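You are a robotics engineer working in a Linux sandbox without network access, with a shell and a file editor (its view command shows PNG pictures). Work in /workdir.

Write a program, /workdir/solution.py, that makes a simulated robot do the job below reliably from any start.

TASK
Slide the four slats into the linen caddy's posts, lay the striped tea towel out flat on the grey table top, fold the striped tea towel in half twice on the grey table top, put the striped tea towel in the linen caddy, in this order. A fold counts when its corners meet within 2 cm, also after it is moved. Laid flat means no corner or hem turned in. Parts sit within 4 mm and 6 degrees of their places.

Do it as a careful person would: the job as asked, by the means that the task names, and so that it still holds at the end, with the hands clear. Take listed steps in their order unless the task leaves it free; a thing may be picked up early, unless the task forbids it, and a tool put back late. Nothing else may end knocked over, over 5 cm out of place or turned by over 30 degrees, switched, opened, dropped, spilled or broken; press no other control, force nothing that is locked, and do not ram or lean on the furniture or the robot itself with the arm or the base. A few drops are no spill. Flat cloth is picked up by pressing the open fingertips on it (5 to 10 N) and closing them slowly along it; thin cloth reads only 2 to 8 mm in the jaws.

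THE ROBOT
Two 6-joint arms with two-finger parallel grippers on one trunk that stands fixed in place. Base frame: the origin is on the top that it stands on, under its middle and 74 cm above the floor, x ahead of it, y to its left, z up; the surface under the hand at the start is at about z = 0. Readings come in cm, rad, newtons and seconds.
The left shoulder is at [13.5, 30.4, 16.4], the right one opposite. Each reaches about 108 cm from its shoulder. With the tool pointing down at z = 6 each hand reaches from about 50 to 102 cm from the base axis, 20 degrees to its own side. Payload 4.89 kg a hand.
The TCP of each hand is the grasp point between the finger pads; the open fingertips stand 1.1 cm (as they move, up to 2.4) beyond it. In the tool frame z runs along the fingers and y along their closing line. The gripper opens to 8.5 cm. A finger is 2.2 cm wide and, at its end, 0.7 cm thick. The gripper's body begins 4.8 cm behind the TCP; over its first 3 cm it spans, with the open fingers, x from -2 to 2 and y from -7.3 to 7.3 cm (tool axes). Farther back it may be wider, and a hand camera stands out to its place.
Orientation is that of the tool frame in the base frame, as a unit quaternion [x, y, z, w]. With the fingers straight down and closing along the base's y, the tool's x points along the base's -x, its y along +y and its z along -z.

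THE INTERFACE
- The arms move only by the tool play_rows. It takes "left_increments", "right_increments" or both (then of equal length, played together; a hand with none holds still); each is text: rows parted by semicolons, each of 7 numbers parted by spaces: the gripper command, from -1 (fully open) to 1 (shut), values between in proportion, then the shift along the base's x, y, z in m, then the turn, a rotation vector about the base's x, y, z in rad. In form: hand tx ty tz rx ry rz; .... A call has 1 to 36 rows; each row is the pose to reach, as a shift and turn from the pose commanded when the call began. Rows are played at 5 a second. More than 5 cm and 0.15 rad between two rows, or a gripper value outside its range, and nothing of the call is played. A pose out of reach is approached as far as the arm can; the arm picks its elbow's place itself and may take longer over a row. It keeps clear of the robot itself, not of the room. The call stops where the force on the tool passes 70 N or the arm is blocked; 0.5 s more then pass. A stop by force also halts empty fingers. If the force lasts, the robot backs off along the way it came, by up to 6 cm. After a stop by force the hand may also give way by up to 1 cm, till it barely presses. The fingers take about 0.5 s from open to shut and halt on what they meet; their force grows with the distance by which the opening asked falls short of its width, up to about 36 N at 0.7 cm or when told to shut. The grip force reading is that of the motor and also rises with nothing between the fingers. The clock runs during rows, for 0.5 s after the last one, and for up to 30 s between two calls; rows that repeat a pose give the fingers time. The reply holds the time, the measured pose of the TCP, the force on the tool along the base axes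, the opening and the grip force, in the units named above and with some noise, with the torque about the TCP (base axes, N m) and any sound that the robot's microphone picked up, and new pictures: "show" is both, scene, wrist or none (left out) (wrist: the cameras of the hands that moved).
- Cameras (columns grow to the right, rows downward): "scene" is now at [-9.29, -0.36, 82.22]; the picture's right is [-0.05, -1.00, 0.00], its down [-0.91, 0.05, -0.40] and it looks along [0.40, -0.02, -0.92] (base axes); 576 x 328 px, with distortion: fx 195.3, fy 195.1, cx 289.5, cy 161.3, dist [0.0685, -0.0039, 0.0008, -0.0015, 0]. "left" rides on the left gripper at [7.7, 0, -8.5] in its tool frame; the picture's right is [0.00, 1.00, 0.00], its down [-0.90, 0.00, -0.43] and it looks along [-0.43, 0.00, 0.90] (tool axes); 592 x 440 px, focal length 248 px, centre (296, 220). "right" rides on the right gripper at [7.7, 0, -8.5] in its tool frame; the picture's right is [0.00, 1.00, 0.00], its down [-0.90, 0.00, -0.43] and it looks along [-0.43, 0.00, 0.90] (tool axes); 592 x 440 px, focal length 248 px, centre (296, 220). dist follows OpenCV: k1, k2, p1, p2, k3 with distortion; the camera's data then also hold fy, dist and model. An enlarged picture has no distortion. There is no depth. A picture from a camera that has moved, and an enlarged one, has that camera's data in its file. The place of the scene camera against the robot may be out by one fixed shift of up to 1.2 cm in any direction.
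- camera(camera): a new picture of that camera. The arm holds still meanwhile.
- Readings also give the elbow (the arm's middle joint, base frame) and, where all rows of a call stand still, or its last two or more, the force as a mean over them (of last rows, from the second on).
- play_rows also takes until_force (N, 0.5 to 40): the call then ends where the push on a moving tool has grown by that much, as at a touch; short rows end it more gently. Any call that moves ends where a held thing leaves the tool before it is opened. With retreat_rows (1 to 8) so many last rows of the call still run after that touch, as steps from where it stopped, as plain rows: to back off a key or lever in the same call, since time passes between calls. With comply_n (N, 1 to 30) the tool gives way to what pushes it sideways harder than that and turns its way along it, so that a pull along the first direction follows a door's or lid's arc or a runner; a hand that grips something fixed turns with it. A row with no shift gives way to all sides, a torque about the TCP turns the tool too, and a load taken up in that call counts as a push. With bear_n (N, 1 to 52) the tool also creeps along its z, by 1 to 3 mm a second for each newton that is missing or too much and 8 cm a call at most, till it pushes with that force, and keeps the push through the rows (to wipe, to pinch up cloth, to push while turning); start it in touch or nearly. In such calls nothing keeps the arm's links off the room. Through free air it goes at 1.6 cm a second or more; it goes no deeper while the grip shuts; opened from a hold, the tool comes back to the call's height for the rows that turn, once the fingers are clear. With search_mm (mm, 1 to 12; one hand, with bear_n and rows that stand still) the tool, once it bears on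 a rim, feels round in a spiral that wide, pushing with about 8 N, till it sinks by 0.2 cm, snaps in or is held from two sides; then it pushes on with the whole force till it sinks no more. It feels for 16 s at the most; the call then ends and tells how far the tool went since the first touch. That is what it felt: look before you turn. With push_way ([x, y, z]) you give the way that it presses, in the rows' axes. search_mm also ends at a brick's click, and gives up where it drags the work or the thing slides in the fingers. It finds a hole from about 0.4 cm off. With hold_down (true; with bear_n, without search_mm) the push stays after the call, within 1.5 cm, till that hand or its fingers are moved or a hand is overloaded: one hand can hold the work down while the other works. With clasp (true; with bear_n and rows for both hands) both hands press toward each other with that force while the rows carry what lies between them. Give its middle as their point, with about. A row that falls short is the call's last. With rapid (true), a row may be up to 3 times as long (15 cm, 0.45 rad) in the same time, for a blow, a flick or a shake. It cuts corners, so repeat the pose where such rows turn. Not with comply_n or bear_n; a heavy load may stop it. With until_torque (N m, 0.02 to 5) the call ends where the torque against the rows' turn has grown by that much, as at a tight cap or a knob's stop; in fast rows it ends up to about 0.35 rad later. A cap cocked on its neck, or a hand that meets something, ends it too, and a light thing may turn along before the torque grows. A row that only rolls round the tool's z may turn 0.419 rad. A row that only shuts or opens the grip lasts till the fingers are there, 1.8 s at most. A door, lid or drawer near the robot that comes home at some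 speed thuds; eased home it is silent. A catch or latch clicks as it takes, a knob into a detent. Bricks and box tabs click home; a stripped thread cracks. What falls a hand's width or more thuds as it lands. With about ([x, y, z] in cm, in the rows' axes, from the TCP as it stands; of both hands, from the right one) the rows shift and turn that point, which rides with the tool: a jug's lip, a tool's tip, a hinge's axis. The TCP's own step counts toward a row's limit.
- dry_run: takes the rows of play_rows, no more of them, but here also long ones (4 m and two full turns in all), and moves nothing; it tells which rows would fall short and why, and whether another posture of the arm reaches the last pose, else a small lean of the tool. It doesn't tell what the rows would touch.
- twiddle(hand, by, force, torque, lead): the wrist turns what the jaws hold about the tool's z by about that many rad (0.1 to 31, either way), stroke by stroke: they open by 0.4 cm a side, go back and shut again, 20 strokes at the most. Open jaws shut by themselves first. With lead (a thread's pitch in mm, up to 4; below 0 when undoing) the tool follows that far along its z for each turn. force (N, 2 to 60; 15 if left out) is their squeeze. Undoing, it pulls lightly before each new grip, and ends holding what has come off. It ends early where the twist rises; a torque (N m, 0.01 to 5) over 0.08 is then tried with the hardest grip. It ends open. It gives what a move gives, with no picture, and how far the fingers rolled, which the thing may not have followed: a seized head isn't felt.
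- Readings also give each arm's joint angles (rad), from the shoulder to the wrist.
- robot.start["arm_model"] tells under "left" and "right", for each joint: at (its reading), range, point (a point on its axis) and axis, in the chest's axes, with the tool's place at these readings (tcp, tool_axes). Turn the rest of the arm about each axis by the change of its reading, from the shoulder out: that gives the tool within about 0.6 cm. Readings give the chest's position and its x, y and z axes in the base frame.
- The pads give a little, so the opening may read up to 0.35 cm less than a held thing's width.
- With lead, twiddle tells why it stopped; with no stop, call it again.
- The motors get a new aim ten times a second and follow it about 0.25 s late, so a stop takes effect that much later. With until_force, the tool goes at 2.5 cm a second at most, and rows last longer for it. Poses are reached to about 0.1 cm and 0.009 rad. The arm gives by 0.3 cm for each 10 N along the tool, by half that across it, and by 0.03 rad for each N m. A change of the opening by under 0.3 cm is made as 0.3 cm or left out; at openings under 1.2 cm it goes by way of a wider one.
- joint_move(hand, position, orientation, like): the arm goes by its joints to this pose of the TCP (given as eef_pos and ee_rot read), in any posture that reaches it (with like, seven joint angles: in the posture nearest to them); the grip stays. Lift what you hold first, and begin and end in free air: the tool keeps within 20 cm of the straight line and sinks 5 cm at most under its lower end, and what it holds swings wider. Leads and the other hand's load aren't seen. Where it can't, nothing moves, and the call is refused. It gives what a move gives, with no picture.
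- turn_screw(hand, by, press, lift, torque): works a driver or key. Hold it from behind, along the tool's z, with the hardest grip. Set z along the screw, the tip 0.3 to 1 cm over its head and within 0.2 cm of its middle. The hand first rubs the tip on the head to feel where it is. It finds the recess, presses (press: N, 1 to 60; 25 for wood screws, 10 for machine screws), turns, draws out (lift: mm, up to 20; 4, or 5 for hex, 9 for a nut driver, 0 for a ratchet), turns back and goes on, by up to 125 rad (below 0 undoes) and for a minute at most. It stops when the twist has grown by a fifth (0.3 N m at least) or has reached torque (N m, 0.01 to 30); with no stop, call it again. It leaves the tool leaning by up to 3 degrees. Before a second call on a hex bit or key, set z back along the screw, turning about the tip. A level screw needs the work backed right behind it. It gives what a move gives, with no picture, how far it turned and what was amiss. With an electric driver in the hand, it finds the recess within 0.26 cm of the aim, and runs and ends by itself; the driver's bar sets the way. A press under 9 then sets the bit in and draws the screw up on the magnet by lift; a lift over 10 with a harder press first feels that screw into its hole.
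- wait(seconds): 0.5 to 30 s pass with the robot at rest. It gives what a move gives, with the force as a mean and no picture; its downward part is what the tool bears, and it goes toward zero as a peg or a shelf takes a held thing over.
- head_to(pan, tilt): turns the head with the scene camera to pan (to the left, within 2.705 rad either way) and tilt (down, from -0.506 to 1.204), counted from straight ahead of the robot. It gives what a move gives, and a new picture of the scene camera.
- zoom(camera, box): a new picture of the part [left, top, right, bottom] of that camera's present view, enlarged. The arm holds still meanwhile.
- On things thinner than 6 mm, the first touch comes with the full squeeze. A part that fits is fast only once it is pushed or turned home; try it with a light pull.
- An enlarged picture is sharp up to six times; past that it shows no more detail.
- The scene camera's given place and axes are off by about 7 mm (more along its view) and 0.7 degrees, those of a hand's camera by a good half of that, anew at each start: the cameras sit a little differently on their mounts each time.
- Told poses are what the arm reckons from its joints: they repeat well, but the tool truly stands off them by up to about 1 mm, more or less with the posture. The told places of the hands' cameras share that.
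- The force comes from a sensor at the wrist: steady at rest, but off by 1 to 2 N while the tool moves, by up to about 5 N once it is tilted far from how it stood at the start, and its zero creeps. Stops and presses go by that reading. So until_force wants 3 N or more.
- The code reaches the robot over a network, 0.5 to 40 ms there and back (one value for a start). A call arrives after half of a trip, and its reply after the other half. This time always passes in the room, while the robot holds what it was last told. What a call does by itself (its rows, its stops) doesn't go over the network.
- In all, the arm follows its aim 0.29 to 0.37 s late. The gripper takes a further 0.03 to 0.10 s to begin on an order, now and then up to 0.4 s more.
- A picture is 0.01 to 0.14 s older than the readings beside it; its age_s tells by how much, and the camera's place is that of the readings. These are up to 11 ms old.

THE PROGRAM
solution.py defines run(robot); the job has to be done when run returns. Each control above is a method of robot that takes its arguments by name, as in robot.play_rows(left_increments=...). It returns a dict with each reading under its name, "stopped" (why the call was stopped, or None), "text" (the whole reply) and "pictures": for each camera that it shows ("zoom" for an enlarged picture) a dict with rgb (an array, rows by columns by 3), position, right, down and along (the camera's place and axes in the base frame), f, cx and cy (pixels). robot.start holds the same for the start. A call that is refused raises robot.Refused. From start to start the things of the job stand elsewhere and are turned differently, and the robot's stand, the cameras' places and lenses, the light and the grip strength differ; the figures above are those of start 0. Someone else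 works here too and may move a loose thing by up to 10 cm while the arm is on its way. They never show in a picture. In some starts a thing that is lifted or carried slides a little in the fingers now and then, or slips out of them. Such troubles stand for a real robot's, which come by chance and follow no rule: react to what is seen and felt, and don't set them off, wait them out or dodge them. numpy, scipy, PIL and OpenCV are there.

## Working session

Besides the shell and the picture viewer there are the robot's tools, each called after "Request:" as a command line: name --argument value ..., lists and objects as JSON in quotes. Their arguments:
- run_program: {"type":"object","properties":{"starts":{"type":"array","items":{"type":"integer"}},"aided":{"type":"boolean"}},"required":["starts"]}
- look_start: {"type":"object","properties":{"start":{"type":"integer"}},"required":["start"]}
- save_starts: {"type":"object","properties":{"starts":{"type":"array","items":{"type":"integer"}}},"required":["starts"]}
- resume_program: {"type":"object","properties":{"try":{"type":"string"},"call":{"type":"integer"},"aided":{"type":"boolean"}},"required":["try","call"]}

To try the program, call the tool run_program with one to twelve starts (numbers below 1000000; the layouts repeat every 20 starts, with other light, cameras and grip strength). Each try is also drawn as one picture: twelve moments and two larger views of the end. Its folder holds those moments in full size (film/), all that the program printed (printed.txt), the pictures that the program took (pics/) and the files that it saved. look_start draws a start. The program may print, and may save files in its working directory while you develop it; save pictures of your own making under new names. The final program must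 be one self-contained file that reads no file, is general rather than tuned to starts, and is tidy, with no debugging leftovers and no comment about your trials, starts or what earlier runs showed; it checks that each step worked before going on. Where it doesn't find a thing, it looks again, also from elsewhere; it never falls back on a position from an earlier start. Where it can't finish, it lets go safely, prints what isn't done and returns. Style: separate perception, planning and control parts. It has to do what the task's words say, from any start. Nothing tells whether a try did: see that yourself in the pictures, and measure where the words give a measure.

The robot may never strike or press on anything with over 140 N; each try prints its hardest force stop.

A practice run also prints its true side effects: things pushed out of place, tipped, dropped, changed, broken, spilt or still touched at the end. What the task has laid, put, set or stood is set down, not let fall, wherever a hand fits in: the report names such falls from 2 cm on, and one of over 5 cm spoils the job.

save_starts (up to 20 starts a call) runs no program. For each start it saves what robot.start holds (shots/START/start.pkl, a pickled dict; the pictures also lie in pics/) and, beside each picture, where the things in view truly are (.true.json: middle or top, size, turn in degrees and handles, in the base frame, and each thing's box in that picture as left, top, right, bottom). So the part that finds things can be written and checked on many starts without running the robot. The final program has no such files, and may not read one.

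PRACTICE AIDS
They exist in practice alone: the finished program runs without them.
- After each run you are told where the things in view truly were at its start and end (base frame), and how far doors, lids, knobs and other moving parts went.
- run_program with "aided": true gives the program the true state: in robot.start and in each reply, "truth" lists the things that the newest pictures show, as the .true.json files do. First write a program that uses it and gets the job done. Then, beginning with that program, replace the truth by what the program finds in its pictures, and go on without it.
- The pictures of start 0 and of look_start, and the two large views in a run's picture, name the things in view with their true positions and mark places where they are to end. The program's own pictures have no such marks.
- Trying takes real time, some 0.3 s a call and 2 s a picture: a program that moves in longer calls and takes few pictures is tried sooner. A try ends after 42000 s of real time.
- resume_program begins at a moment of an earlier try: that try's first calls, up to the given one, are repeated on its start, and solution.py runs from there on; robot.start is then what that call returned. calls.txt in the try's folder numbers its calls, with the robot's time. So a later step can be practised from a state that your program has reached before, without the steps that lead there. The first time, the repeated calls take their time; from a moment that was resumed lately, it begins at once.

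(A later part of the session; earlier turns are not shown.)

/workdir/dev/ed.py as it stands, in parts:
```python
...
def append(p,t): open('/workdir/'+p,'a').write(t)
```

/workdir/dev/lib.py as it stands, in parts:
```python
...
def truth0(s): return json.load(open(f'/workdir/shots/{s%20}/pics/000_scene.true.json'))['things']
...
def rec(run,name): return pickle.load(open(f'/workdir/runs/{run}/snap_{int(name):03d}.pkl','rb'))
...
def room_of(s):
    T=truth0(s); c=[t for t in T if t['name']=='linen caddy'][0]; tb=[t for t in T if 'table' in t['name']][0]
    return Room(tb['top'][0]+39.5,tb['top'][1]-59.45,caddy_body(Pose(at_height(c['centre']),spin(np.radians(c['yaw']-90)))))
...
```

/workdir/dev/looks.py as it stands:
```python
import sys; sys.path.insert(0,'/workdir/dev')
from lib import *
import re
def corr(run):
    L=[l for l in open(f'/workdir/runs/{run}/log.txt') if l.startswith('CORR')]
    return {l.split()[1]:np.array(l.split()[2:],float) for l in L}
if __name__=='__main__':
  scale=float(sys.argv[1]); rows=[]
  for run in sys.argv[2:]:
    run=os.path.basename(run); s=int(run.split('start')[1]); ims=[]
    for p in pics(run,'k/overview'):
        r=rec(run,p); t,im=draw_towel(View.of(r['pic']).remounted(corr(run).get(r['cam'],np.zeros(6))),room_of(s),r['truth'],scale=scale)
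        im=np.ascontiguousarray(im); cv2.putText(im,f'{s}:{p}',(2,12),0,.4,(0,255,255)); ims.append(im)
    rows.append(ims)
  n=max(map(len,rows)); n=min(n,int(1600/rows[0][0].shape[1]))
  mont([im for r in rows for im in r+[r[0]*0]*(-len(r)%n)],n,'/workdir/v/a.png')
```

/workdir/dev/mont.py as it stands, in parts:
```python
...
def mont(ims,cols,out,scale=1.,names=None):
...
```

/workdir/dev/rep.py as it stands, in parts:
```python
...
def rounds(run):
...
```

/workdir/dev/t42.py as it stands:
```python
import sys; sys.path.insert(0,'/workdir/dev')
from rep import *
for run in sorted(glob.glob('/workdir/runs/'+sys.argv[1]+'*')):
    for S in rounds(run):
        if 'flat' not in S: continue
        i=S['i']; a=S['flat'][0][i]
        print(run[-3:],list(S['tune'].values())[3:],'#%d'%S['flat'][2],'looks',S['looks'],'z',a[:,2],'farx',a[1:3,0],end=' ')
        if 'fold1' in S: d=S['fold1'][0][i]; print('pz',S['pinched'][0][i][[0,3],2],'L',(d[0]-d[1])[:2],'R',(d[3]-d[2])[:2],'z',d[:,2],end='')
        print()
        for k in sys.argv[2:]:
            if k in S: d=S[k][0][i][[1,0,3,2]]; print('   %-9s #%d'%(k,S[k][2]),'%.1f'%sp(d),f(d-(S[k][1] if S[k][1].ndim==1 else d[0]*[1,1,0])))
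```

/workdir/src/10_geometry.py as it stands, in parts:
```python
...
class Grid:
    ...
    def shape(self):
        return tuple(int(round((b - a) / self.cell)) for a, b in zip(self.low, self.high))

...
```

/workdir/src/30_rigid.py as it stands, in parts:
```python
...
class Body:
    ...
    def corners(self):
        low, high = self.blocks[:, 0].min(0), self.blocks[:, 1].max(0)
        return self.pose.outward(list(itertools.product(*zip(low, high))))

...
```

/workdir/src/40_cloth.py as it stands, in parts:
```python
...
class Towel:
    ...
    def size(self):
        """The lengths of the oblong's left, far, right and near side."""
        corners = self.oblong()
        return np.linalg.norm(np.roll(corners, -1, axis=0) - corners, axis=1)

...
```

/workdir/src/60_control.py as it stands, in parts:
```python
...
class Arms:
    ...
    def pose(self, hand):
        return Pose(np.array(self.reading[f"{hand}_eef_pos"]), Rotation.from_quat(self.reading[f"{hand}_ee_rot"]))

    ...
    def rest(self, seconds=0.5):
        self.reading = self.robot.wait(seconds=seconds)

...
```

View /workdir/v/a.png

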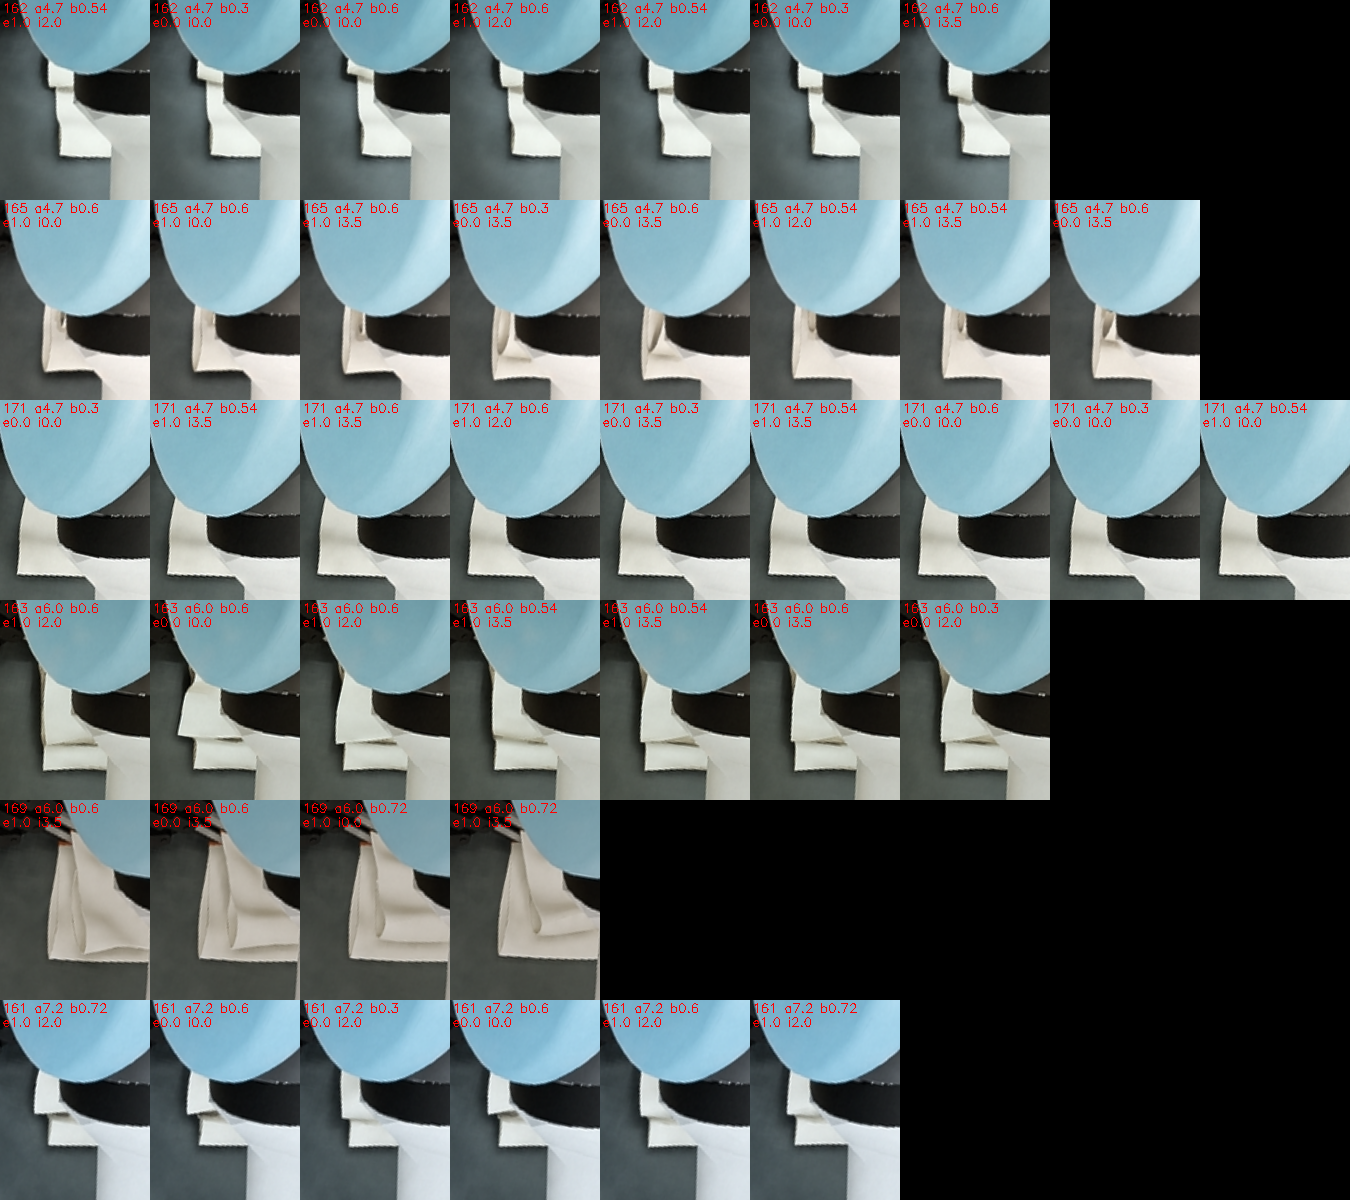

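```bash
cd /workdir; cat dev/t30.py; python dev/t30.py 072 fold1 fold2; python dev/t42.py 072 laid fold2
```

```text
import sys; sys.path.insert(0,'/workdir/dev')
from looks import *
from rep import rounds,sp,f
ims=[];names=[]
for run in sorted(glob.glob('/workdir/runs/'+sys.argv[1]+'*')):
    b=os.path.basename(run)
    for S in rounds(run):
        if sys.argv[-1] not in S: continue
        for k in sys.argv[2:]:
            r=rec(b,S[k][2]); 
            if k in('fold1','fold2','stowed'):
                m=S[k][1].mean(0); g=Grid((m[0]-15,m[1]-15),(m[0]+15,m[1]+15),30/190) if k!='fold1' else Grid((m[0]-26,m[1]-26),(m[0]+26,m[1]+26),52/190)
                im=View.of(r['pic']).remounted(corr(b).get(r['cam'],np.zeros(6))).from_above(g,.5)[0][::-1,::-1,::-1].astype(np.uint8).copy()
            else: im=cv2.resize(r['pic']['rgb'][...,::-1],(190,190),interpolation=cv2.INTER_AREA)
            ims.append(im); names.append(run[-3:]+k+' %.1f'%sp(S[k][0]))
mont(ims,8//len(sys.argv[2:])*len(sys.argv[2:]),'/workdir/v/a.png',1,names)
161 [0.4, 0.0, 3.6, 0.6, 0.0, 0.0, 1.15] #297 looks 11 z [1.2 0.1 1.  1.1] farx [62.7 64.1] pz [3.4 3.3] L [-0.8 -0.8] R [0.1 0.2] z [0.6 0.1 0.9 1.2]
   laid      #377 2.2 (7.8 1.8 -1.4) (7.1 1.2 -1.2) (6.0 1.5 -0.5) (6.1 1.2 -0.1)
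   fold2     #388 1.7 (0.0 0.0 0.1) (-0.8 -0.4 0.3) (-0.9 0.4 0.5) (-0.1 1.1 0.2)
162 [0.4, 0.0, 3.6, 0.6, 0.0, 0.0, 1.15] #314 looks 11 z [1.1 0.1 0.1 1.1] farx [64.5 64.6] pz [3.5 3.4] L [ 0.3 -0.5] R [0.1 0.1] z [0.8 0.1 0.1 0.2]
   laid      #401 3.7 (4.0 2.0 -1.3) (4.2 1.5 -0.6) (4.0 0.8 0.9) (3.3 0.9 2.2)
   fold2     #412 2.5 (0.0 0.0 0.1) (0.3 -0.5 0.3) (0.8 0.3 0.5) (1.3 1.1 1.9)
163 [0.4, 0.0, 3.6, 0.6, 0.0, 0.0, 1.15] #344 looks 14 z [1.5 0.6 0.1 1.3] farx [61.7 64.9] pz [2.6 3.3] L [-0.4 -0.9] R [0.6 0.4] z [0.6 0.6 0.1 0.1]
   laid      #430 3.3 (5.5 2.0 -1.2) (5.0 1.3 -1.0) (2.7 1.1 0.2) (4.7 1.9 0.5)
   fold2     #442 3.1 (0.0 0.0 0.2) (-0.5 -0.6 0.3) (-3.0 -0.5 0.5) (-0.3 0.2 0.4)
164 [0.4, 0.0, 3.6, 0.6, 0.0, 0.0, 1.15] #258 looks 12 z [1.1 1.  0.1 1.1] farx [64. 69.] pz [3.7 3.2] L [ 0.  -0.5] R [-0.1  0.7] z [1.1 0.8 0.1 0.5]
   laid      #347 6.0 (7.1 1.7 -1.0) (6.9 1.1 -0.8) (1.1 1.9 -1.4) (5.4 1.6 -0.7)
   fold2     #358 5.5 (0.0 0.0 0.1) (-0.1 -0.6 0.4) (-5.5 0.4 0.1) (-0.6 -0.2 0.4)
165 [0.4, 0.0, 3.6, 0.6, 0.0, 0.0, 1.15] #321 looks 11 z [1.1 0.1 0.5 1.3] farx [64.8 64.5] pz [3.2 3.5] L [ 0.  -0.1] R [-0.2  0.5] z [0.3 0.1 0.4 0.5]
   laid      #413 5.5 (4.7 1.3 -1.4) (4.6 1.1 -1.2) (-0.4 1.4 -1.0) (4.9 2.4 -0.0)
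   fold2     #424 6.8 (0.0 0.0 0.1) (-0.1 -0.1 0.3) (-5.5 -0.2 0.6) (1.1 1.5 0.3)
166 [0.4, 0.0, 3.6, 0.6, 0.0, 0.0, 1.15] #329 looks 13 z [1.6 0.5 0.1 1.3] farx [64.3 64.3] pz [3.5 3.3] L [-0.2 -0.1] R [ 0.  -0.1] z [0.5 0.3 0.1 0.3]
   laid      #411 4.7 (6.2 1.8 -1.3) (6.0 1.6 -1.1) (4.4 0.1 2.0) (4.3 0.5 2.8)
   fold2     #422 2.6 (0.0 0.0 0.1) (-0.1 -0.1 0.3) (-0.4 -1.3 0.5) (0.4 1.1 0.9)
167 [0.4, 0.0, 3.6, 0.6, 0.0, 0.0, 1.15] #331 looks 13 z [1.7 0.7 0.1 1.2] farx [58.1 59.4] pz [3.6 3.3] L [-0.4  0. ] R [0. 0.] z [0.5 0.4 0.1 0.5]
   laid      #397 4.1 (7.2 1.7 -1.1) (6.8 1.6 -0.9) (3.2 2.2 -0.7) (6.1 1.3 0.7)
   fold2     #408 4.1 (0.0 0.0 0.3) (-0.4 -0.1 0.5) (-4.0 0.6 1.0) (-1.1 -0.2 1.4)
169 [0.4, 0.0, 3.6, 0.6, 0.0, 0.0, 1.15] #393 looks 16 z [1.1 0.1 0.2 1.4] farx [59.2 59.4] pz [3.4 3.7] L [-0.2  0.6] R [0.3 0.6] z [0.5 0.1 0.1 0.9]
   laid      #461 3.7 (6.3 0.7 -1.3) (5.9 1.4 -0.9) (2.8 1.2 -0.3) (4.9 2.2 0.1)
   fold2     #472 4.0 (0.0 0.0 0.1) (-0.4 0.7 0.3) (-3.9 0.6 0.8) (-1.2 1.5 1.0)
170 [0.4, 0.0, 3.6, 0.6, 0.0, 0.0, 1.15] #389 looks 15 z [0.9 1.1 0.5 1. ] farx [64.4 64.8] pz [3.  2.5] L [1.2 0. ] R [-0.3  0.7] z [1.1 1.  0.4 1. ]
   laid      #448 8.0 (6.2 0.6 -0.8) (7.4 0.5 -0.8) (-0.3 1.1 -1.4) (6.8 0.9 2.3)
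   fold2     #461 5.7 (0.0 0.0 0.1) (1.0 -0.3 0.1) (1.1 -2.0 1.0) (3.0 -4.6 1.5)
171 [0.4, 0.0, 3.6, 0.6, 0.0, 0.0, 1.15] #309 looks 10 z [1.2 0.1 0.1 1. ] farx [64.6 64.7] pz [3.5 3.5] L [ 0.1 -0.1] R [0.1 0.2] z [0.2 0.1 0.1 0.4]
   laid      #409 4.4 (5.1 2.2 -1.4) (5.2 2.0 -1.3) (3.9 0.7 1.0) (3.3 -0.3 1.7)
   fold2     #420 2.5 (0.0 0.0 0.1) (0.1 -0.2 0.2) (-1.4 -0.3 1.0) (-1.6 -1.1 1.7)
```

View /workdir/v/a.png

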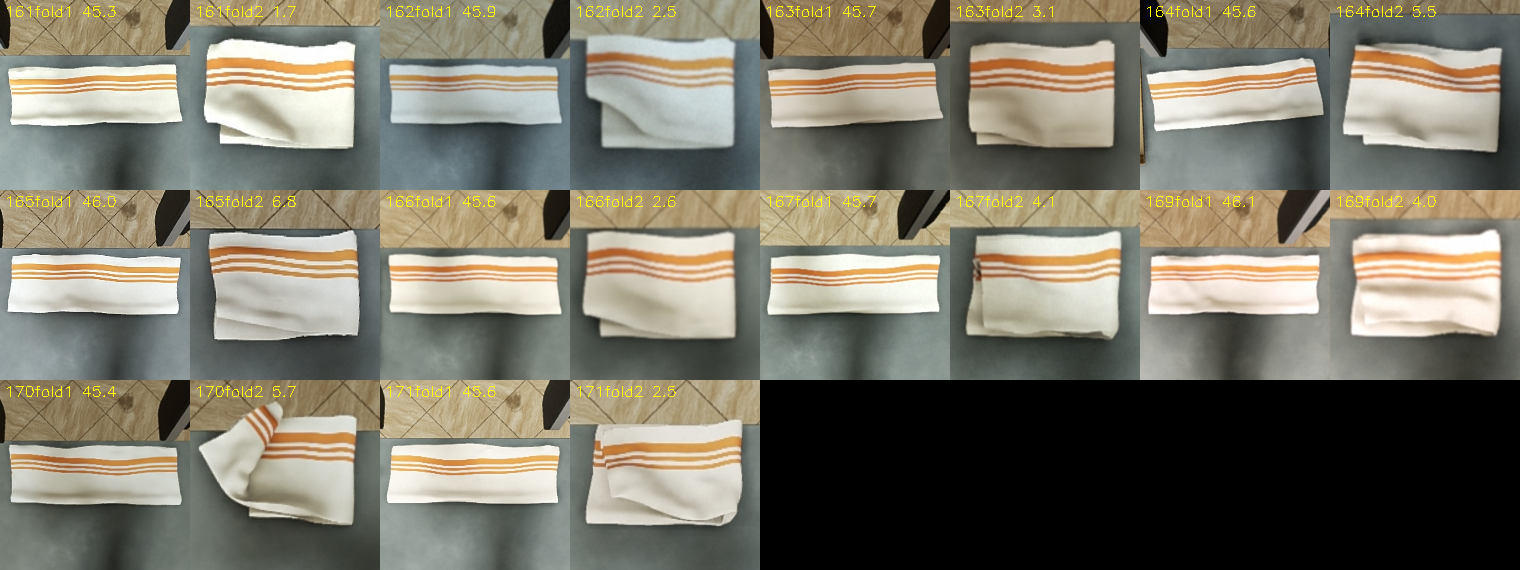

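```bash
cd /workdir; python dev/t30.py 071 fold2; cp v/a.png v/b.png; python dev/t30.py 070 fold2; python - <<'E'
import cv2,numpy as np
a=cv2.imread('/workdir/v/b.png'); b=cv2.imread('/workdir/v/a.png'); w=max(a.shape[1],b.shape[1])
p=lambda i: np.pad(i,((0,0),(0,w-i.shape[1]),(0,0)))
cv2.imwrite('/workdir/v/a.png',np.vstack([p(a),p(b)]))
E
python dev/t42.py 071 laid fold2 | cut -c1-150
```

```text
140 [3.0, 0.4] #388 looks 12 z [2.1 0.1 0.1 1.3] farx [62.3 64.2] pz [3.9 3.4] L [-1.1 -0.1] R [-0.2  0.3] z [0.6 0.1 0.1 0.3]
   laid      #417 3.4 (4.5 2.4 -1.4) (3.4 2.4 -1.1) (4.1 1.1 0.6) (3.9 0.9 1.6)
   fold2     #428 2.4 (0.0 0.0 0.1) (-1.2 0.1 0.3) (-0.3 -0.6 0.4) (0.9 -0.7 1.2)
141 [3.6, 0.4] #412 looks 13 z [1.  0.1 0.2 0.8] farx [64.3 62.8] pz [4.  2.3] L [ 2.1 -1.8] R [-0.7  0.2] z [0.5 0.1 0.1 0.5]
143 [3.6, 0.7] #258 looks 5 z [1.1 0.1 0.1 0.1] farx [62.9 64.4] 
143 [3.0, 0.4] #317 looks 3 z [0.6 0.1 0.1 1.1] farx [64.7 64.3] pz [3.2 3.7] L [-0.3  0.4] R [-0.2  0.5] z [0.9 0.1 0.1 0.5]
   laid      #344 3.1 (4.5 1.4 -1.4) (4.1 1.8 -0.6) (3.9 1.5 0.4) (4.2 1.4 1.7)
   fold2     #355 1.5 (0.0 0.0 0.1) (-0.4 0.5 0.5) (-0.5 0.4 0.7) (-0.2 0.8 1.3)
144 [3.0, 0.4] #269 looks 6 z [1.1 0.1 0.1 1.2] farx [68.1 69.8] pz [2.8 3.3] L [ 0.7 -2.2] R [ 0.  -0.4] z [1.4 0.1 0.1 0.2]
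   laid      #296 3.4 (4.7 2.9 -1.3) (5.7 0.8 -0.3) (3.5 3.4 -0.3) (4.4 1.9 1.8)
   fold2     #307 3.5 (0.0 0.0 0.1) (0.9 -2.1 1.0) (-0.9 0.9 0.5) (-0.4 0.1 0.7)
145 [3.6, 0.4] #423 looks 14 z [1.1 0.1 0.1 1.2] farx [64.6 62.5] pz [3.3 2.2] L [0.  0.1] R [-1.5  1.4] z [0.7 0.1 0.1 1.2]
   laid      #450 3.7 (4.2 2.3 -1.3) (4.2 2.3 -0.7) (2.4 0.6 -0.7) (3.6 0.8 2.0)
   fold2     #461 3.0 (0.0 0.0 0.1) (-0.1 0.0 0.5) (-2.0 -2.2 0.4) (-0.3 -0.6 1.6)
146 [3.0, 0.7] #266 looks 7 z [1.  0.2 0.1 1.4] farx [64.4 64.4] pz [3.5 3.3] L [-0.8 -0.1] R [-0.3  0.2] z [0.3 0.2 0.1 0.3]
   laid      #295 1.3 (4.6 2.1 -1.2) (3.9 1.9 -1.0) (4.1 1.7 -0.2) (4.4 2.1 0.1)
   fold2     #306 0.9 (0.0 0.0 0.2) (-0.8 -0.2 0.4) (-0.7 -0.3 0.6) (-0.2 -0.1 0.8)
147 [3.6, 0.7] #321 looks 5 z [1.3 0.1 0.1 1. ] farx [59.6 57.5] 
147 [3.0, 0.4] #362 looks 2 z [1.3 0.1 0.1 1.3] farx [58.1 59.5] pz [1.9 3.3] L [-1.8 -1.3] R [-0.3  0.3] z [1.6 0.1 0.1 0.3]
   laid      #391 2.5 (4.3 2.2 -1.4) (2.6 1.0 -0.2) (3.9 1.6 0.7) (4.4 1.9 1.1)
   fold2     #402 1.9 (0.0 0.0 0.1) (-0.7 -0.4 0.5) (0.6 -0.5 0.7) (1.2 -0.3 0.9)
148 [3.0, 0.4] #388 looks 13 z [0.1 0.1 0.6 1.3] farx [66.6 64.3] 
148 [3.6, 0.7] #428 looks 2 z [1.7 0.1 0.1 0.6] farx [64.6 62.4] pz [4.2 3.1] L [ 2.6 -1.6] R [2.3 0.5] z [0.1 0.1 0.1 0.2]
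149 [3.6, 0.4] #403 looks 14 z [1.4 0.1 0.1 0.1] farx [57.7 58.2] pz [4.1 1.9] L [ 0.8 -0.3] R [2.  0.8] z [0.3 0.1 0.1 0.7]
   laid      #430 3.6 (3.7 2.0 -1.4) (4.5 1.7 -1.2) (3.9 1.9 -0.1) (2.0 2.3 1.3)
   fold2     #441 2.6 (0.0 0.0 0.1) (0.9 -0.3 0.4) (0.1 0.0 0.6) (-1.5 0.4 1.0)
152 [3.0, 0.4] #273 looks 7 z [1.7 0.1 0.1 1.8] farx [69.4 66.6] pz [3.5 3.6] L [-1.2  0. ] R [-0.9  0.8] z [0.6 0.1 0.1 1.2]
   laid      #300 4.1 (4.8 2.0 -1.3) (3.5 1.8 -0.9) (3.2 1.6 -0.4) (3.7 0.5 2.3)
   fold2     #311 1.9 (0.0 0.0 0.1) (-1.4 -0.2 0.3) (-1.3 -0.3 0.4) (-1.0 0.4 1.7)Traceback (most recent call last):
  File "/workdir/dev/t30.py", line 16, in <module>
    mont(ims,8//len(sys.argv[2:])*len(sys.argv[2:]),'/workdir/v/a.png',1,names)
    ~~~~^^^^^^^^^^^^^^^^^^^^^^^^^^^^^^^^^^^^^^^^^^^^^^^^^^^^^^^^^^^^^^^^^^^^^^^
  File "/workdir/dev/mont.py", line 6, in mont
    h=max(i.shape[0] for i in ims); w=max(i.shape[1] for i in ims)
ValueError: max() iterable argument is empty
```

View /workdir/v/a.png

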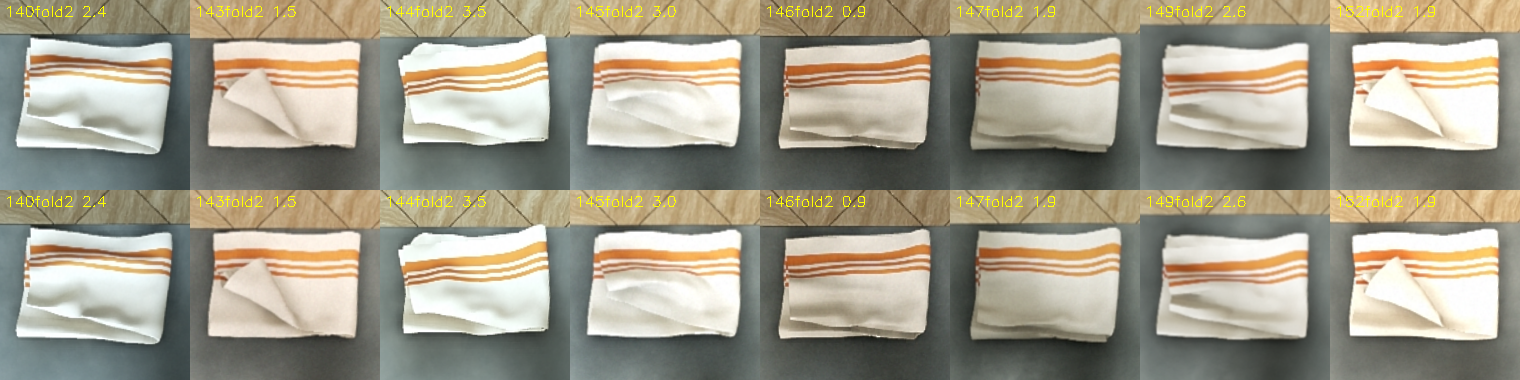

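```bash
cd /workdir; grep -l "STAGE stowed" runs/*/log.txt | sed 's/runs.//; s/_start.*//' | sort | uniq -c; python -c "import mujoco" ; python -c "import numba"; which gcc g++ cc clang tcc; pip list 2>/dev/null | wc -l; pip list 2>/dev/null | tr -s ' ' | tr '\n' ';'
```

```text
      5 056
      7 057
      3 058
     10 059
      7 065
     10 067
      1 068
      8 071
0Traceback (most recent call last):
  File "<string>", line 1, in <module>
    import numba
ModuleNotFoundError: No module named 'numba'
which: no gcc in (/usr/local/sbin:/usr/local/bin:/usr/sbin:/usr/bin:/sbin:/bin)
which: no g++ in (/usr/local/sbin:/usr/local/bin:/usr/sbin:/usr/bin:/sbin:/bin)
which: no cc in (/usr/local/sbin:/usr/local/bin:/usr/sbin:/usr/bin:/sbin:/bin)
which: no clang in (/usr/local/sbin:/usr/local/bin:/usr/sbin:/usr/bin:/sbin:/bin)
which: no tcc in (/usr/local/sbin:/usr/local/bin:/usr/sbin:/usr/bin:/sbin:/bin)
```

```bash
cd /workdir; python - <<'E'
import sys; sys.path.insert(0,'dev')
from looks import *
for s in range(20):
    r=room_of(s); T=truth0(s); tb=[t for t in T if 'table' in t['name']][0]
    c=r.caddy.corners()
    print(s,'far %.1f right %.1f'%(r.far,r.right),'caddy x %.0f..%.0f y %.0f..%.0f'%(c[:,0].min(),c[:,0].max(),c[:,1].min(),c[:,1].max()),tb.get('size'))
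E
```

```text
0 far 66.5 right -60.5 caddy x 33..65 y 3..30 [118.9, 79.0]
1 far 66.5 right -70.5 caddy x 31..61 y -4..20 [118.9, 79.0]
2 far 66.5 right -70.5 caddy x 32..62 y -4..19 [118.9, 79.0]
3 far 66.5 right -70.5 caddy x 32..62 y -4..20 [118.9, 79.0]
4 far 71.5 right -60.5 caddy x 39..69 y 4..29 [118.9, 79.0]
5 far 66.5 right -70.5 caddy x 31..60 y -4..19 [118.9, 79.0]
6 far 66.5 right -70.5 caddy x 31..60 y -4..19 [118.9, 79.0]
7 far 61.5 right -70.5 caddy x 26..55 y -4..19 [118.9, 79.0]
8 far 66.5 right -70.5 caddy x 33..64 y -4..20 [118.9, 79.0]
9 far 61.5 right -70.5 caddy x 26..55 y -4..19 [118.9, 79.0]
10 far 66.5 right -70.5 caddy x 31..60 y -4..19 [118.9, 79.0]
11 far 66.5 right -70.5 caddy x 31..60 y -4..19 [118.9, 79.0]
12 far 71.5 right -70.5 caddy x 36..65 y -4..19 [118.9, 79.0]
13 far 66.5 right -70.5 caddy x 34..64 y -5..19 [118.9, 79.0]
14 far 71.5 right -70.5 caddy x 36..65 y -4..19 [118.9, 79.0]
15 far 66.5 right -70.5 caddy x 31..60 y -4..19 [118.9, 79.0]
16 far 66.5 right -70.5 caddy x 31..60 y -4..19 [118.9, 79.0]
17 far 66.5 right -70.5 caddy x 31..60 y -4..19 [118.9, 79.0]
18 far 66.5 right -70.5 caddy x 31..60 y -4..19 [118.9, 79.0]
19 far 66.5 right -70.5 caddy x 34..65 y -6..19 [118.9, 79.0]
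```

```bash
cd /workdir; python -c "
import mujoco; print(mujoco.__version__)"; python dev/t30.py 071 fold2 stowed;  cp v/a.png v/b.png; python dev/t30.py 067 fold2 stowed; python - <<'E'
import cv2,numpy as np
a=cv2.imread('/workdir/v/b.png'); b=cv2.imread('/workdir/v/a.png'); w=max(a.shape[1],b.shape[1])
p=lambda i: np.pad(i,((0,0),(0,w-i.shape[1]),(0,0)))
cv2.imwrite('/workdir/v/a.png',np.vstack([p(a),p(b)]))
E
```

```text
3.10.0
```

View /workdir/v/a.png

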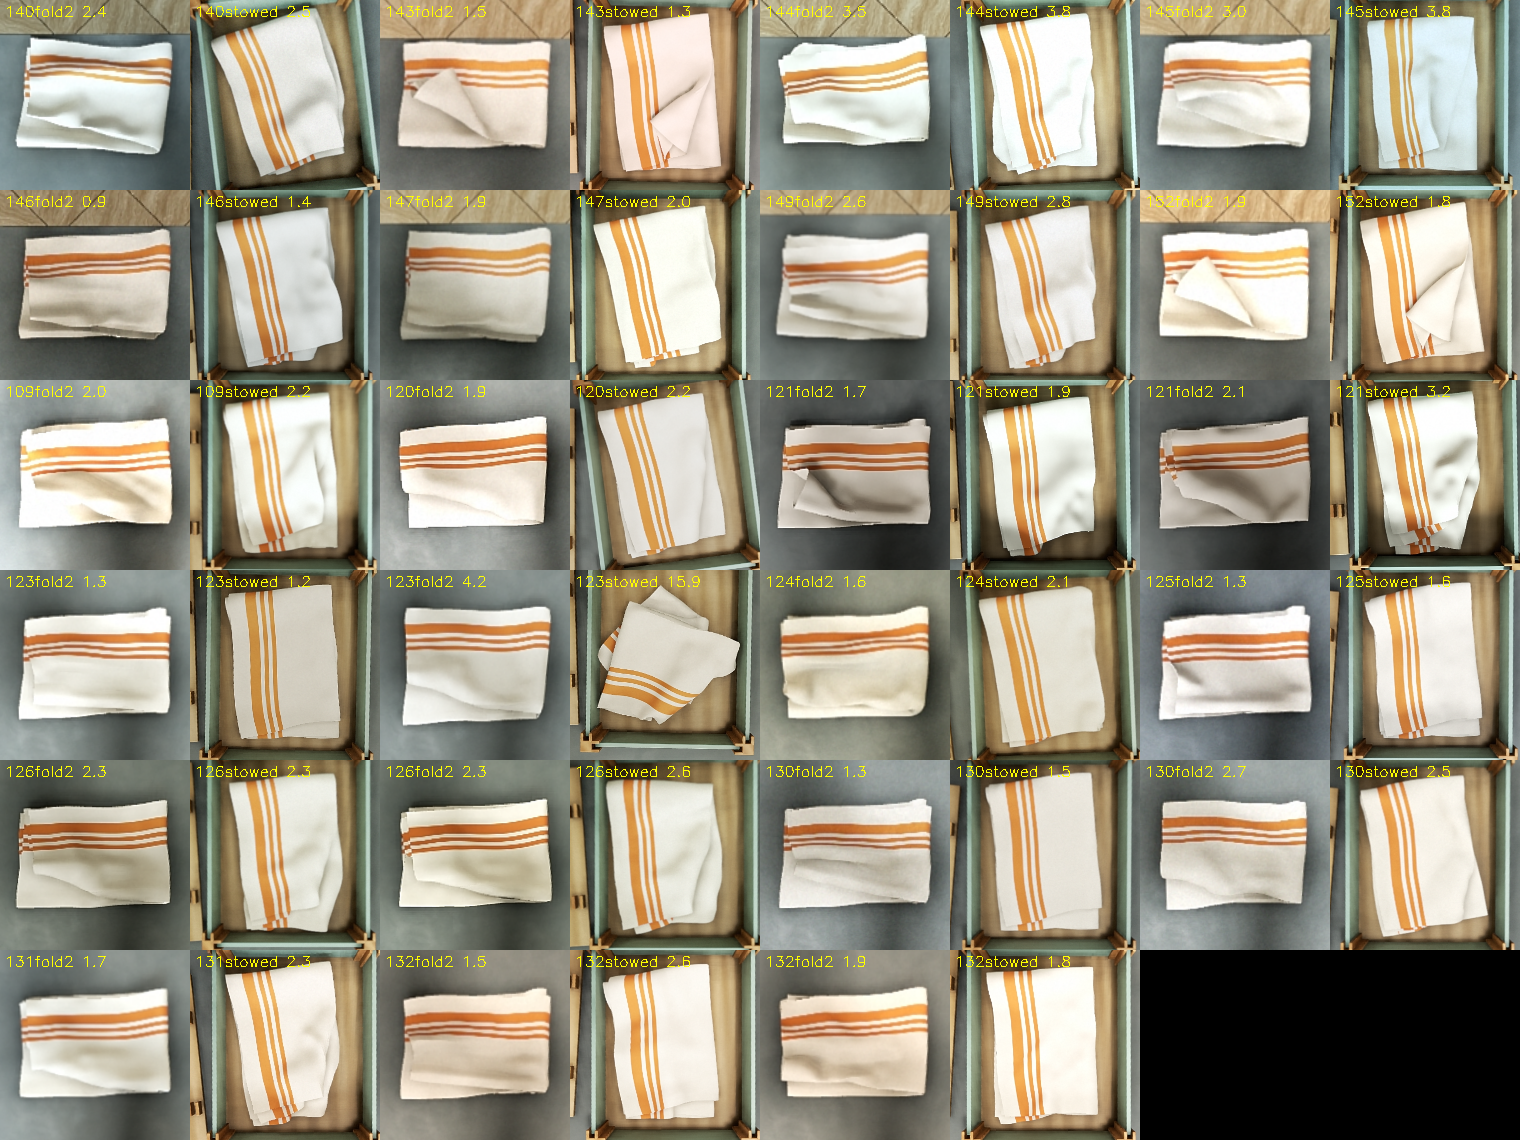

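```bash
cd /workdir; cat dev/rep.py | head -40; python - <<'E'
import sys; sys.path.insert(0,'dev')
from looks import *
from rep import rounds
ims=[]
for run in sorted(glob.glob('/workdir/runs/071*')):
    b=os.path.basename(run)
    for S in rounds(run):
        if 'fold2' not in S: continue
        print(b,[ (k,[ (t['top_z']) for t in rec(b,S[k][2])['truth'] if 'own_corners' in t]) for k in ('flat','fold1','fold2','stowed') if k in S], 'scoop', S['scoop'][0].round(1).tolist() if 'scoop' in S else '')
        for k in ('scoop','laid'):
            ims.append(cv2.resize(rec(b,S[k][2])['pic']['rgb'][...,::-1],(380,260)))
mont(ims[:16],4,'/workdir/v/a.png')
E
```

```text
import glob,re,ast,numpy as np,sys
np.set_printoptions(precision=1,suppress=True,linewidth=200)
def rounds(run):
    R=[];S={};c=None;ob=None;tag=None;tune=None;n=0;looks=0
    for l in open(run+'/log.txt'):
        m=re.search(r'^#(\d+) PIC .*?(\(\[\[.*\))$',l.strip())
        if m:
            c=np.array(ast.literal_eval(m.group(2))[0]); n=int(m.group(1))
            if tag: S[('s_' if 'fold2' in S else '')+tag[0]]=(c,tag[1],n); tag=None
        if l.startswith('TOWEL'): ob=np.array(ast.literal_eval(re.search(r'oblong (\[\[.*?\]\])',l).group(1))); looks+=1
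        if l.startswith('TEST {'): S={'tune':ast.literal_eval(l[5:])}; R.append(S); looks=0
        m=re.match(r'TEST (\w+) \[(.*?)\]',l)
        if m: tag=(m.group(1),np.array(m.group(2).split(),float))
        if l.startswith('STAGE'):
            S[l.split()[1]]=(c,ob,n)
            if 'flat' in l: S['looks']=looks; S['i']=[int(np.argmin(np.linalg.norm(c[:,:2]-o,axis=1))) for o in ob]
    return R
def sp(q): return np.linalg.norm(q[:,None]-q,axis=-1).max()
f=lambda a:' '.join('(%.1f %.1f %.1f)'%tuple(p) for p in np.atleast_2d(a))
if __name__=='__main__':
  for run in sorted(glob.glob('/workdir/runs/'+sys.argv[1]+'*')):
    for S in rounds(run):
        if 'fold1' not in S: print(run[23:],'--'); continue
        i=S['i']; o=run[23:]
        for k in sys.argv[2:]:
            if k=='tune': o+=' '+str(list(S[k].values()))
            elif k=='looks': o+=' looks %d'%S[k]
            elif k not in S: continue
            elif k=='fold1': d=S[k][0][i]; o+=' face%d L%s R%s'%(i[0]%2,f(d[0]-d[1]),f(d[3]-d[2]))
            else:
                q=S[k][0][i]; ref=S[k][1] if S[k][1].ndim==1 else q[0]*[1,1,0]; o+=' |%s#%d %.1f %s'%(k,S[k][2],sp(q),f(q-ref))
        print(o)
071_start140 [('flat', [2.1]), ('fold1', [1.7]), ('fold2', [2.7]), ('stowed', [4.2])] scoop [[62.4, -62.7, -0.2], [62.5, -62.9, -0.5], [64.5, -17.0, 0.1], [63.4, -17.0, 0.6]]
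071_start143 [('flat', [1.2]), ('fold1', [1.6]), ('fold2', [3.2]), ('stowed', [3.9])] scoop [[64.5, -72.8, -0.7], [64.2, -72.5, 0.4], [65.0, -27.0, 0.9], [65.3, -27.5, 0.1]]
071_start144 [('flat', [1.9]), ('fold1', [1.7]), ('fold2', [3.3]), ('stowed', [3.8])] scoop [[71.2, -63.3, -1.4], [71.2, -63.0, -1.3], [68.7, -17.8, 0.1], [69.5, -19.9, 1.4]]
071_start145 [('flat', [1.3]), ('fold1', [1.7]), ('fold2', [3.3]), ('stowed', [4.1])] scoop [[64.6, -72.6, -0.9], [63.0, -71.8, 0.9], [64.5, -27.1, 0.7], [64.5, -27.1, 0.1]]
071_start146 [('flat', [1.4]), ('fold1', [1.6]), ('fold2', [3.2]), ('stowed', [3.5])] scoop [[64.3, -72.6, -0.3], [64.6, -72.7, -0.6], [64.4, -27.0, 0.2], [63.7, -27.2, 0.3]]
071_start147 [('flat', [1.3]), ('fold1', [1.7]), ('fold2', [3.3]), ('stowed', [3.6])] scoop [[58.3, -72.6, -0.5], [58.8, -72.7, -0.8], [58.9, -27.2, 0.1], [57.1, -28.5, 1.6]]
071_start149 [('flat', [1.4]), ('fold1', [1.6]), ('fold2', [3.1]), ('stowed', [3.9])] scoop [[58.0, -72.7, 0.6], [55.9, -73.3, -0.2], [57.3, -27.4, 0.1], [58.1, -27.7, 0.3]]
071_start152 [('flat', [1.8]), ('fold1', [1.7]), ('fold2', [3.1]), ('stowed', [4.0])] scoop [[69.4, -72.8, -0.8], [68.5, -72.4, 0.8], [68.3, -27.4, 0.6], [69.6, -27.2, 0.1]]
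```

View /workdir/v/a.png

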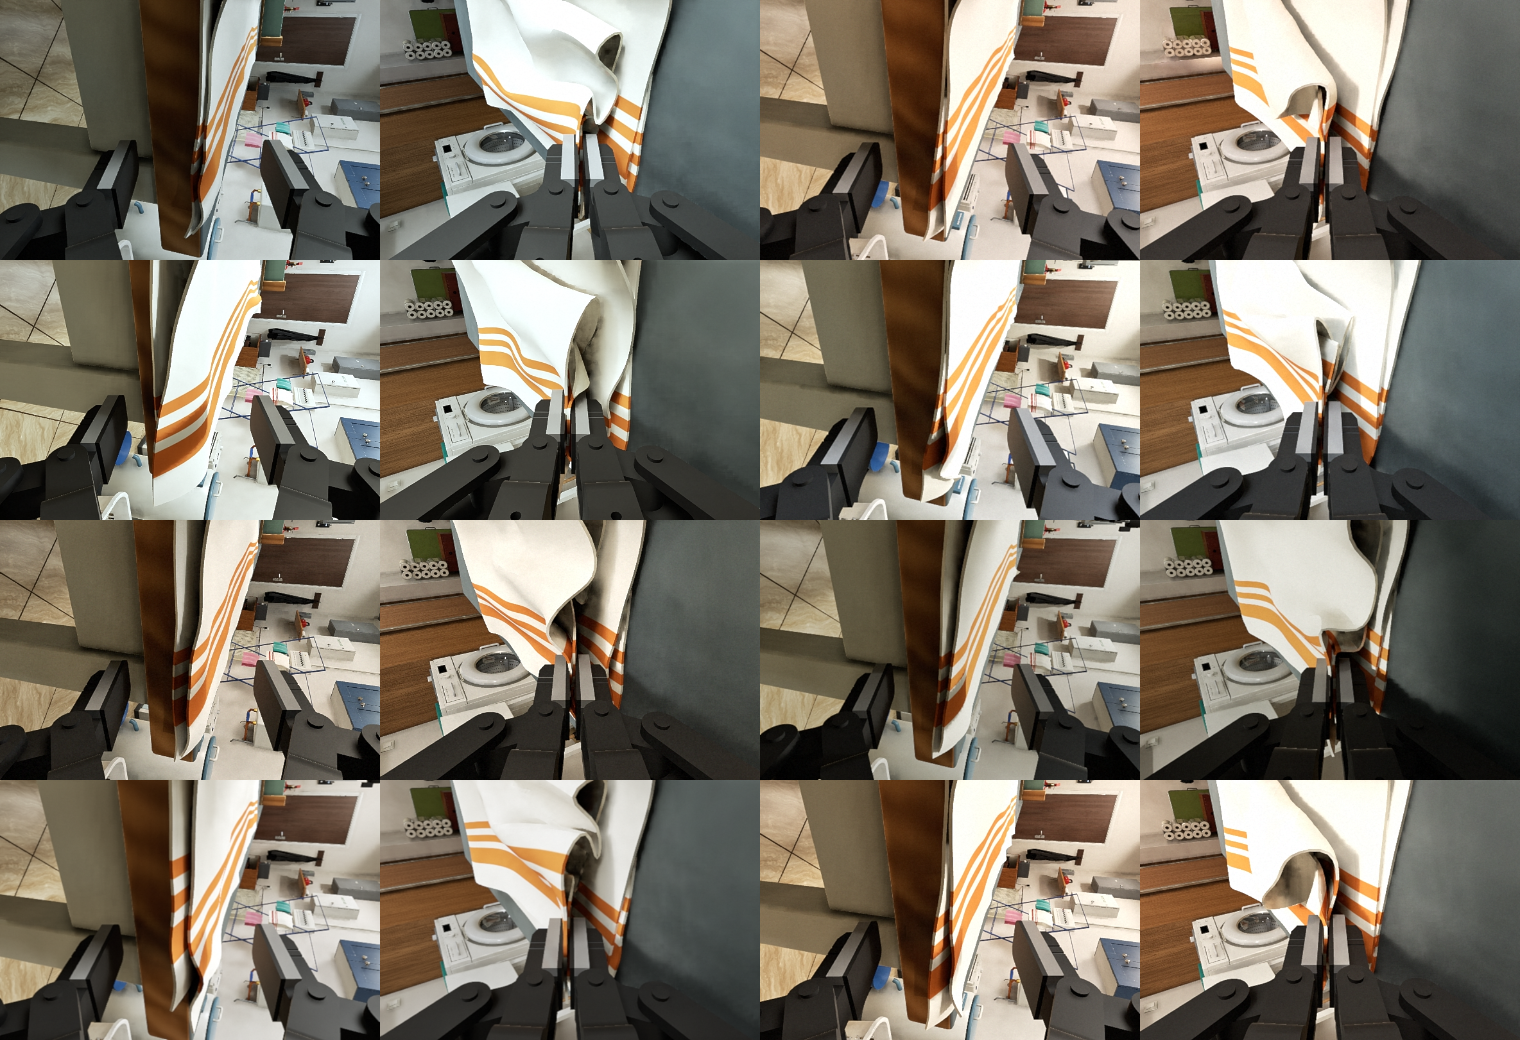

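```bash
mkdir -p /workdir/model; cd /workdir/model; cat > cloth.py <<'E'
"""My own rough model of the towel (generic MuJoCo flex + elasto-plastic hinges) to compare hand paths."""
import os; os.environ['OMP_NUM_THREADS']='1'; os.environ['OPENBLAS_NUM_THREADS']='1'
import numpy as np, mujoco, time, cv2
from scipy.spatial.transform import Rotation as R
NX,NY=14,20; W,L=30.8,46.0; DX,DY=W/(NX-1),L/(NY-1)
def tris(flip=False):
    T=[]
    for i in range(NX-1):
        for j in range(NY-1):
            a,b,c,d=i*NY+j,(i+1)*NY+j,(i+1)*NY+j+1,i*NY+j+1
            f=flip if flip in (0,1) else (i+j)%2
            T+=[(a,b,d),(b,c,d)] if f else [(a,b,c),(a,c,d)]
    return np.array(T)
class Cloth:
    def __init__(s,k=4e-5,mu=0.7,mut=0.7,flip=0,dt=0.002,yld=0.87,kd=1.0):
        s.T=tris(flip); s.k=k; s.yld=yld
        P=np.array([[i*DX,j*DY,0.1] for i in range(NX) for j in range(NY)])/100; s.P0=P
        xml=f'''<mujoco><option timestep="{dt}" solver="CG" tolerance="1e-6" iterations="30" integrator="Euler" jacobian="sparse"/><size memory="100M"/>
        <worldbody><geom type="box" size="1 1 .02" pos="0 0 -.02" friction="{mut}" priority="1" solref="0.006 1"/>
        <flexcomp name="c" type="direct" dim="2" radius="0.001" mass="0.04" point="{' '.join(map(str,P.ravel()))}" element="{' '.join(map(str,s.T.ravel()))}">
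        <edge equality="true" solref="0.006 1"/><contact selfcollide="sap" internal="false" friction="{mu}" solref="0.006 1"/></flexcomp></worldbody></mujoco>'''
        s.m=mujoco.MjModel.from_xml_string(xml); s.d=mujoco.MjData(s.m); s.m.dof_damping[:]=2e-4
        E={}
        for t in s.T:
            for a in range(3): E.setdefault(tuple(sorted((t[a],t[(a+1)%3]))),[]).append(t[(a+2)%3])
        s.H=np.array([[*e,*o] for e,o in E.items() if len(o)==2]); s.rest=np.zeros(len(s.H)); s.last=None
        ln=np.linalg.norm(P[s.H[:,0]]-P[s.H[:,1]],axis=1); s.w=np.where(ln>0.03,kd,1.0)
        s.pin=np.zeros(0,int); s.idx=(s.H[:,:,None]*3+np.arange(3)).transpose(1,0,2).ravel()
    @property
    def X(s): return (s.P0+s.d.qpos.reshape(-1,3))*100
    def put(s,X): s.d.qpos[:]=(X/100-s.P0).ravel(); s.d.qvel[:]=0; s.last=None
    def bend(s):
        X=s.P0+s.d.qpos.reshape(-1,3); x0,x1,x2,x3=(X[s.H[:,i]] for i in range(4))
        e=x1-x0; le=np.linalg.norm(e,axis=1)[:,None]; eh=e/le; a=x2-x0; b=x3-x0
        ta=(a*eh).sum(1)[:,None]; tb=(b*eh).sum(1)[:,None]; n1=np.cross(eh,a); n2=np.cross(b,eh)
        h1=np.linalg.norm(n1,axis=1)[:,None]; h2=np.linalg.norm(n2,axis=1)[:,None]; n1/=h1; n2/=h2
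        th=np.arctan2((np.cross(n1,n2)*eh).sum(1),(n1*n2).sum(1))
        if s.last is not None: th=s.last+(th-s.last+np.pi)%(2*np.pi)-np.pi
        rate=0 if s.last is None else (th-s.last); s.last=th
        s.rest=np.clip(s.rest,th-s.yld,th+s.yld)
        M=(s.k*s.w*(th-s.rest+1.0*rate))[:,None]
        f2=M*n1/h1; f3=M*n2/h2; f1=-f2*ta/le-f3*tb/le; f0=-f1-f2-f3
        s.d.qfrc_applied[:]=np.bincount(s.idx,np.stack([f0,f1,f2,f3]).ravel(),len(s.d.qpos))
    def step(s,n=1,pose=None):
        for _ in range(n):
            s.bend()
            if pose is not None:
                tgt=(pose[0]+pose[1].apply(s.loc))/100-s.P0[s.pin]
                s.d.qvel.reshape(-1,3)[s.pin]=(tgt-s.d.qpos.reshape(-1,3)[s.pin])/s.m.opt.timestep*0.5
            mujoco.mj_step(s.m,s.d)
    def grip(s,pin,pose,loc=None):
        s.pin=np.array(pin); s.loc=pose[1].inv().apply(s.X[s.pin]-pose[0]) if loc is None else loc
        s.m.dof_armature.reshape(-1,3)[s.pin]=1.0; s.m.dof_M0[:]=s.m.dof_M0; s.fix()
    def fix(s):
        s.m.dof_M0[:]=np.repeat(s.m.body_mass[1:],3)+s.m.dof_armature
    def release(s): s.m.dof_armature[:]=0; s.fix(); s.pin=np.zeros(0,int)
    def state(s): return s.d.qpos.copy(),s.rest.copy(),s.last.copy()
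    def restore(s,st): s.release(); mujoco.mj_resetData(s.m,s.d); s.d.qpos[:]=st[0]; s.rest=st[1].copy(); s.last=st[2].copy()
def strip(c):
    """hem at x=0, crease toward -x; right end at y=0, left end y=46"""
    X=np.zeros((NX,NY,3)); X[...,1]=np.arange(NY)*DY
    for i in range(7): X[i,:,0]=-i*DX; X[i,:,2]=0.1
    a=np.radians(35); X[7,:,0]=X[6,:,0]+DX*np.cos(2*a)*0; X[7,:,2]=0.1+DX
    X[8,:,2]=0.1+DX*0.45; X[8,:,0]=X[7,:,0]+DX*0.835
    X[9,:,2]=0.35; X[9,:,0]=X[8,:,0]+DX*0.94
    for i in range(10,NX): X[i,:,0]=X[i-1,:,0]+DX; X[i,:,2]=0.35
    c.put(X.reshape(-1,3)); c.step(500)
def draw(c,view='top',s=7,size=(200,200),org=(-8,33)):
    X=c.X; im=np.full((size[1],size[0],3),60,np.uint8)
    A={'top':np.array([[0,-1,0],[-1,0,0],[0,0,1.]]),'end':R.from_euler('x',0).as_matrix()@np.array([[1,0,0],[0,0.35,-0.94],[0,0.94,0.35]]),'side':np.array([[0,-1,0],[-0.3,0,-0.95],[-0.95,0,0.3]])}[view]
    Q=(X-[org[0],org[1],0])@A.T; px=(Q[:,:2]*s+[size[0]/2,size[1]*(0.5 if view=='top' else 0.7)])
    T=c.T; n=np.cross(X[T[:,1]]-X[T[:,0]],X[T[:,2]]-X[T[:,0]]); n/=np.linalg.norm(n,axis=1)[:,None]
    for t in np.argsort(Q[T,2].mean(1)):
        g=120+130*abs(n[t]@np.array([.3,.3,.9])); i,j=T[t].min()//NY,(T[t]%NY).min()
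        col=(g*.3,g*.6,g) if i in(1,11) else (g,g,g) if j>=10 else (g,g*.9,g*.8)
        cv2.fillConvexPoly(im,np.round(px[T[t]]*8).astype(np.int32),col,cv2.LINE_AA,3)
    return im
if __name__=='__main__':
    for k in (1e-5,2e-5,4e-5,8e-5):
        c=Cloth(k=k); t=time.time(); strip(c); X=c.X.reshape(NX,NY,3); print(k,time.time()-t,c.d.ncon,X[:,10,[0,2]].round(1).tolist())
E
timeout 500 python cloth.py
```

```text
1e-05 1.583827018737793 100 [[-0.0, -0.0], [-2.4, -0.3], [-4.8, -0.1], [-7.1, -0.1], [-9.5, 0.0], [-11.9, -0.2], [-14.2, 0.1], [-13.3, 2.2], [-12.2, 0.1], [-9.9, 0.2], [-7.5, 0.1], [-5.1, 0.1], [-2.8, -0.0], [-0.4, 0.1]]
2e-05 1.462533712387085 100 [[0.0, 0.0], [-2.3, -0.1], [-4.7, -0.1], [-7.1, -0.1], [-9.5, -0.0], [-11.8, -0.0], [-14.2, 0.1], [-14.0, 2.4], [-12.3, 0.8], [-10.0, 0.2], [-7.6, 0.1], [-5.3, 0.1], [-2.9, 0.1], [-0.5, 0.3]]
4e-05 1.3517239093780518 100 [[0.0, -0.1], [-2.4, -0.4], [-4.7, -0.4], [-7.1, -0.2], [-9.5, -0.1], [-11.8, -0.4], [-14.2, 0.1], [-14.2, 2.4], [-12.2, 1.2], [-10.0, 0.2], [-7.7, -0.0], [-5.3, -0.1], [-2.9, -0.2], [-0.6, -0.0]]
8e-05 1.210975170135498 100 [[0.1, -0.1], [-2.3, -0.2], [-4.7, -0.1], [-7.0, -0.2], [-9.4, -0.0], [-11.8, -0.3], [-14.1, 0.1], [-14.4, 2.4], [-12.2, 1.5], [-10.1, 0.5], [-7.7, 0.1], [-5.4, 0.1], [-3.0, 0.0], [-0.6, 0.1]]
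```

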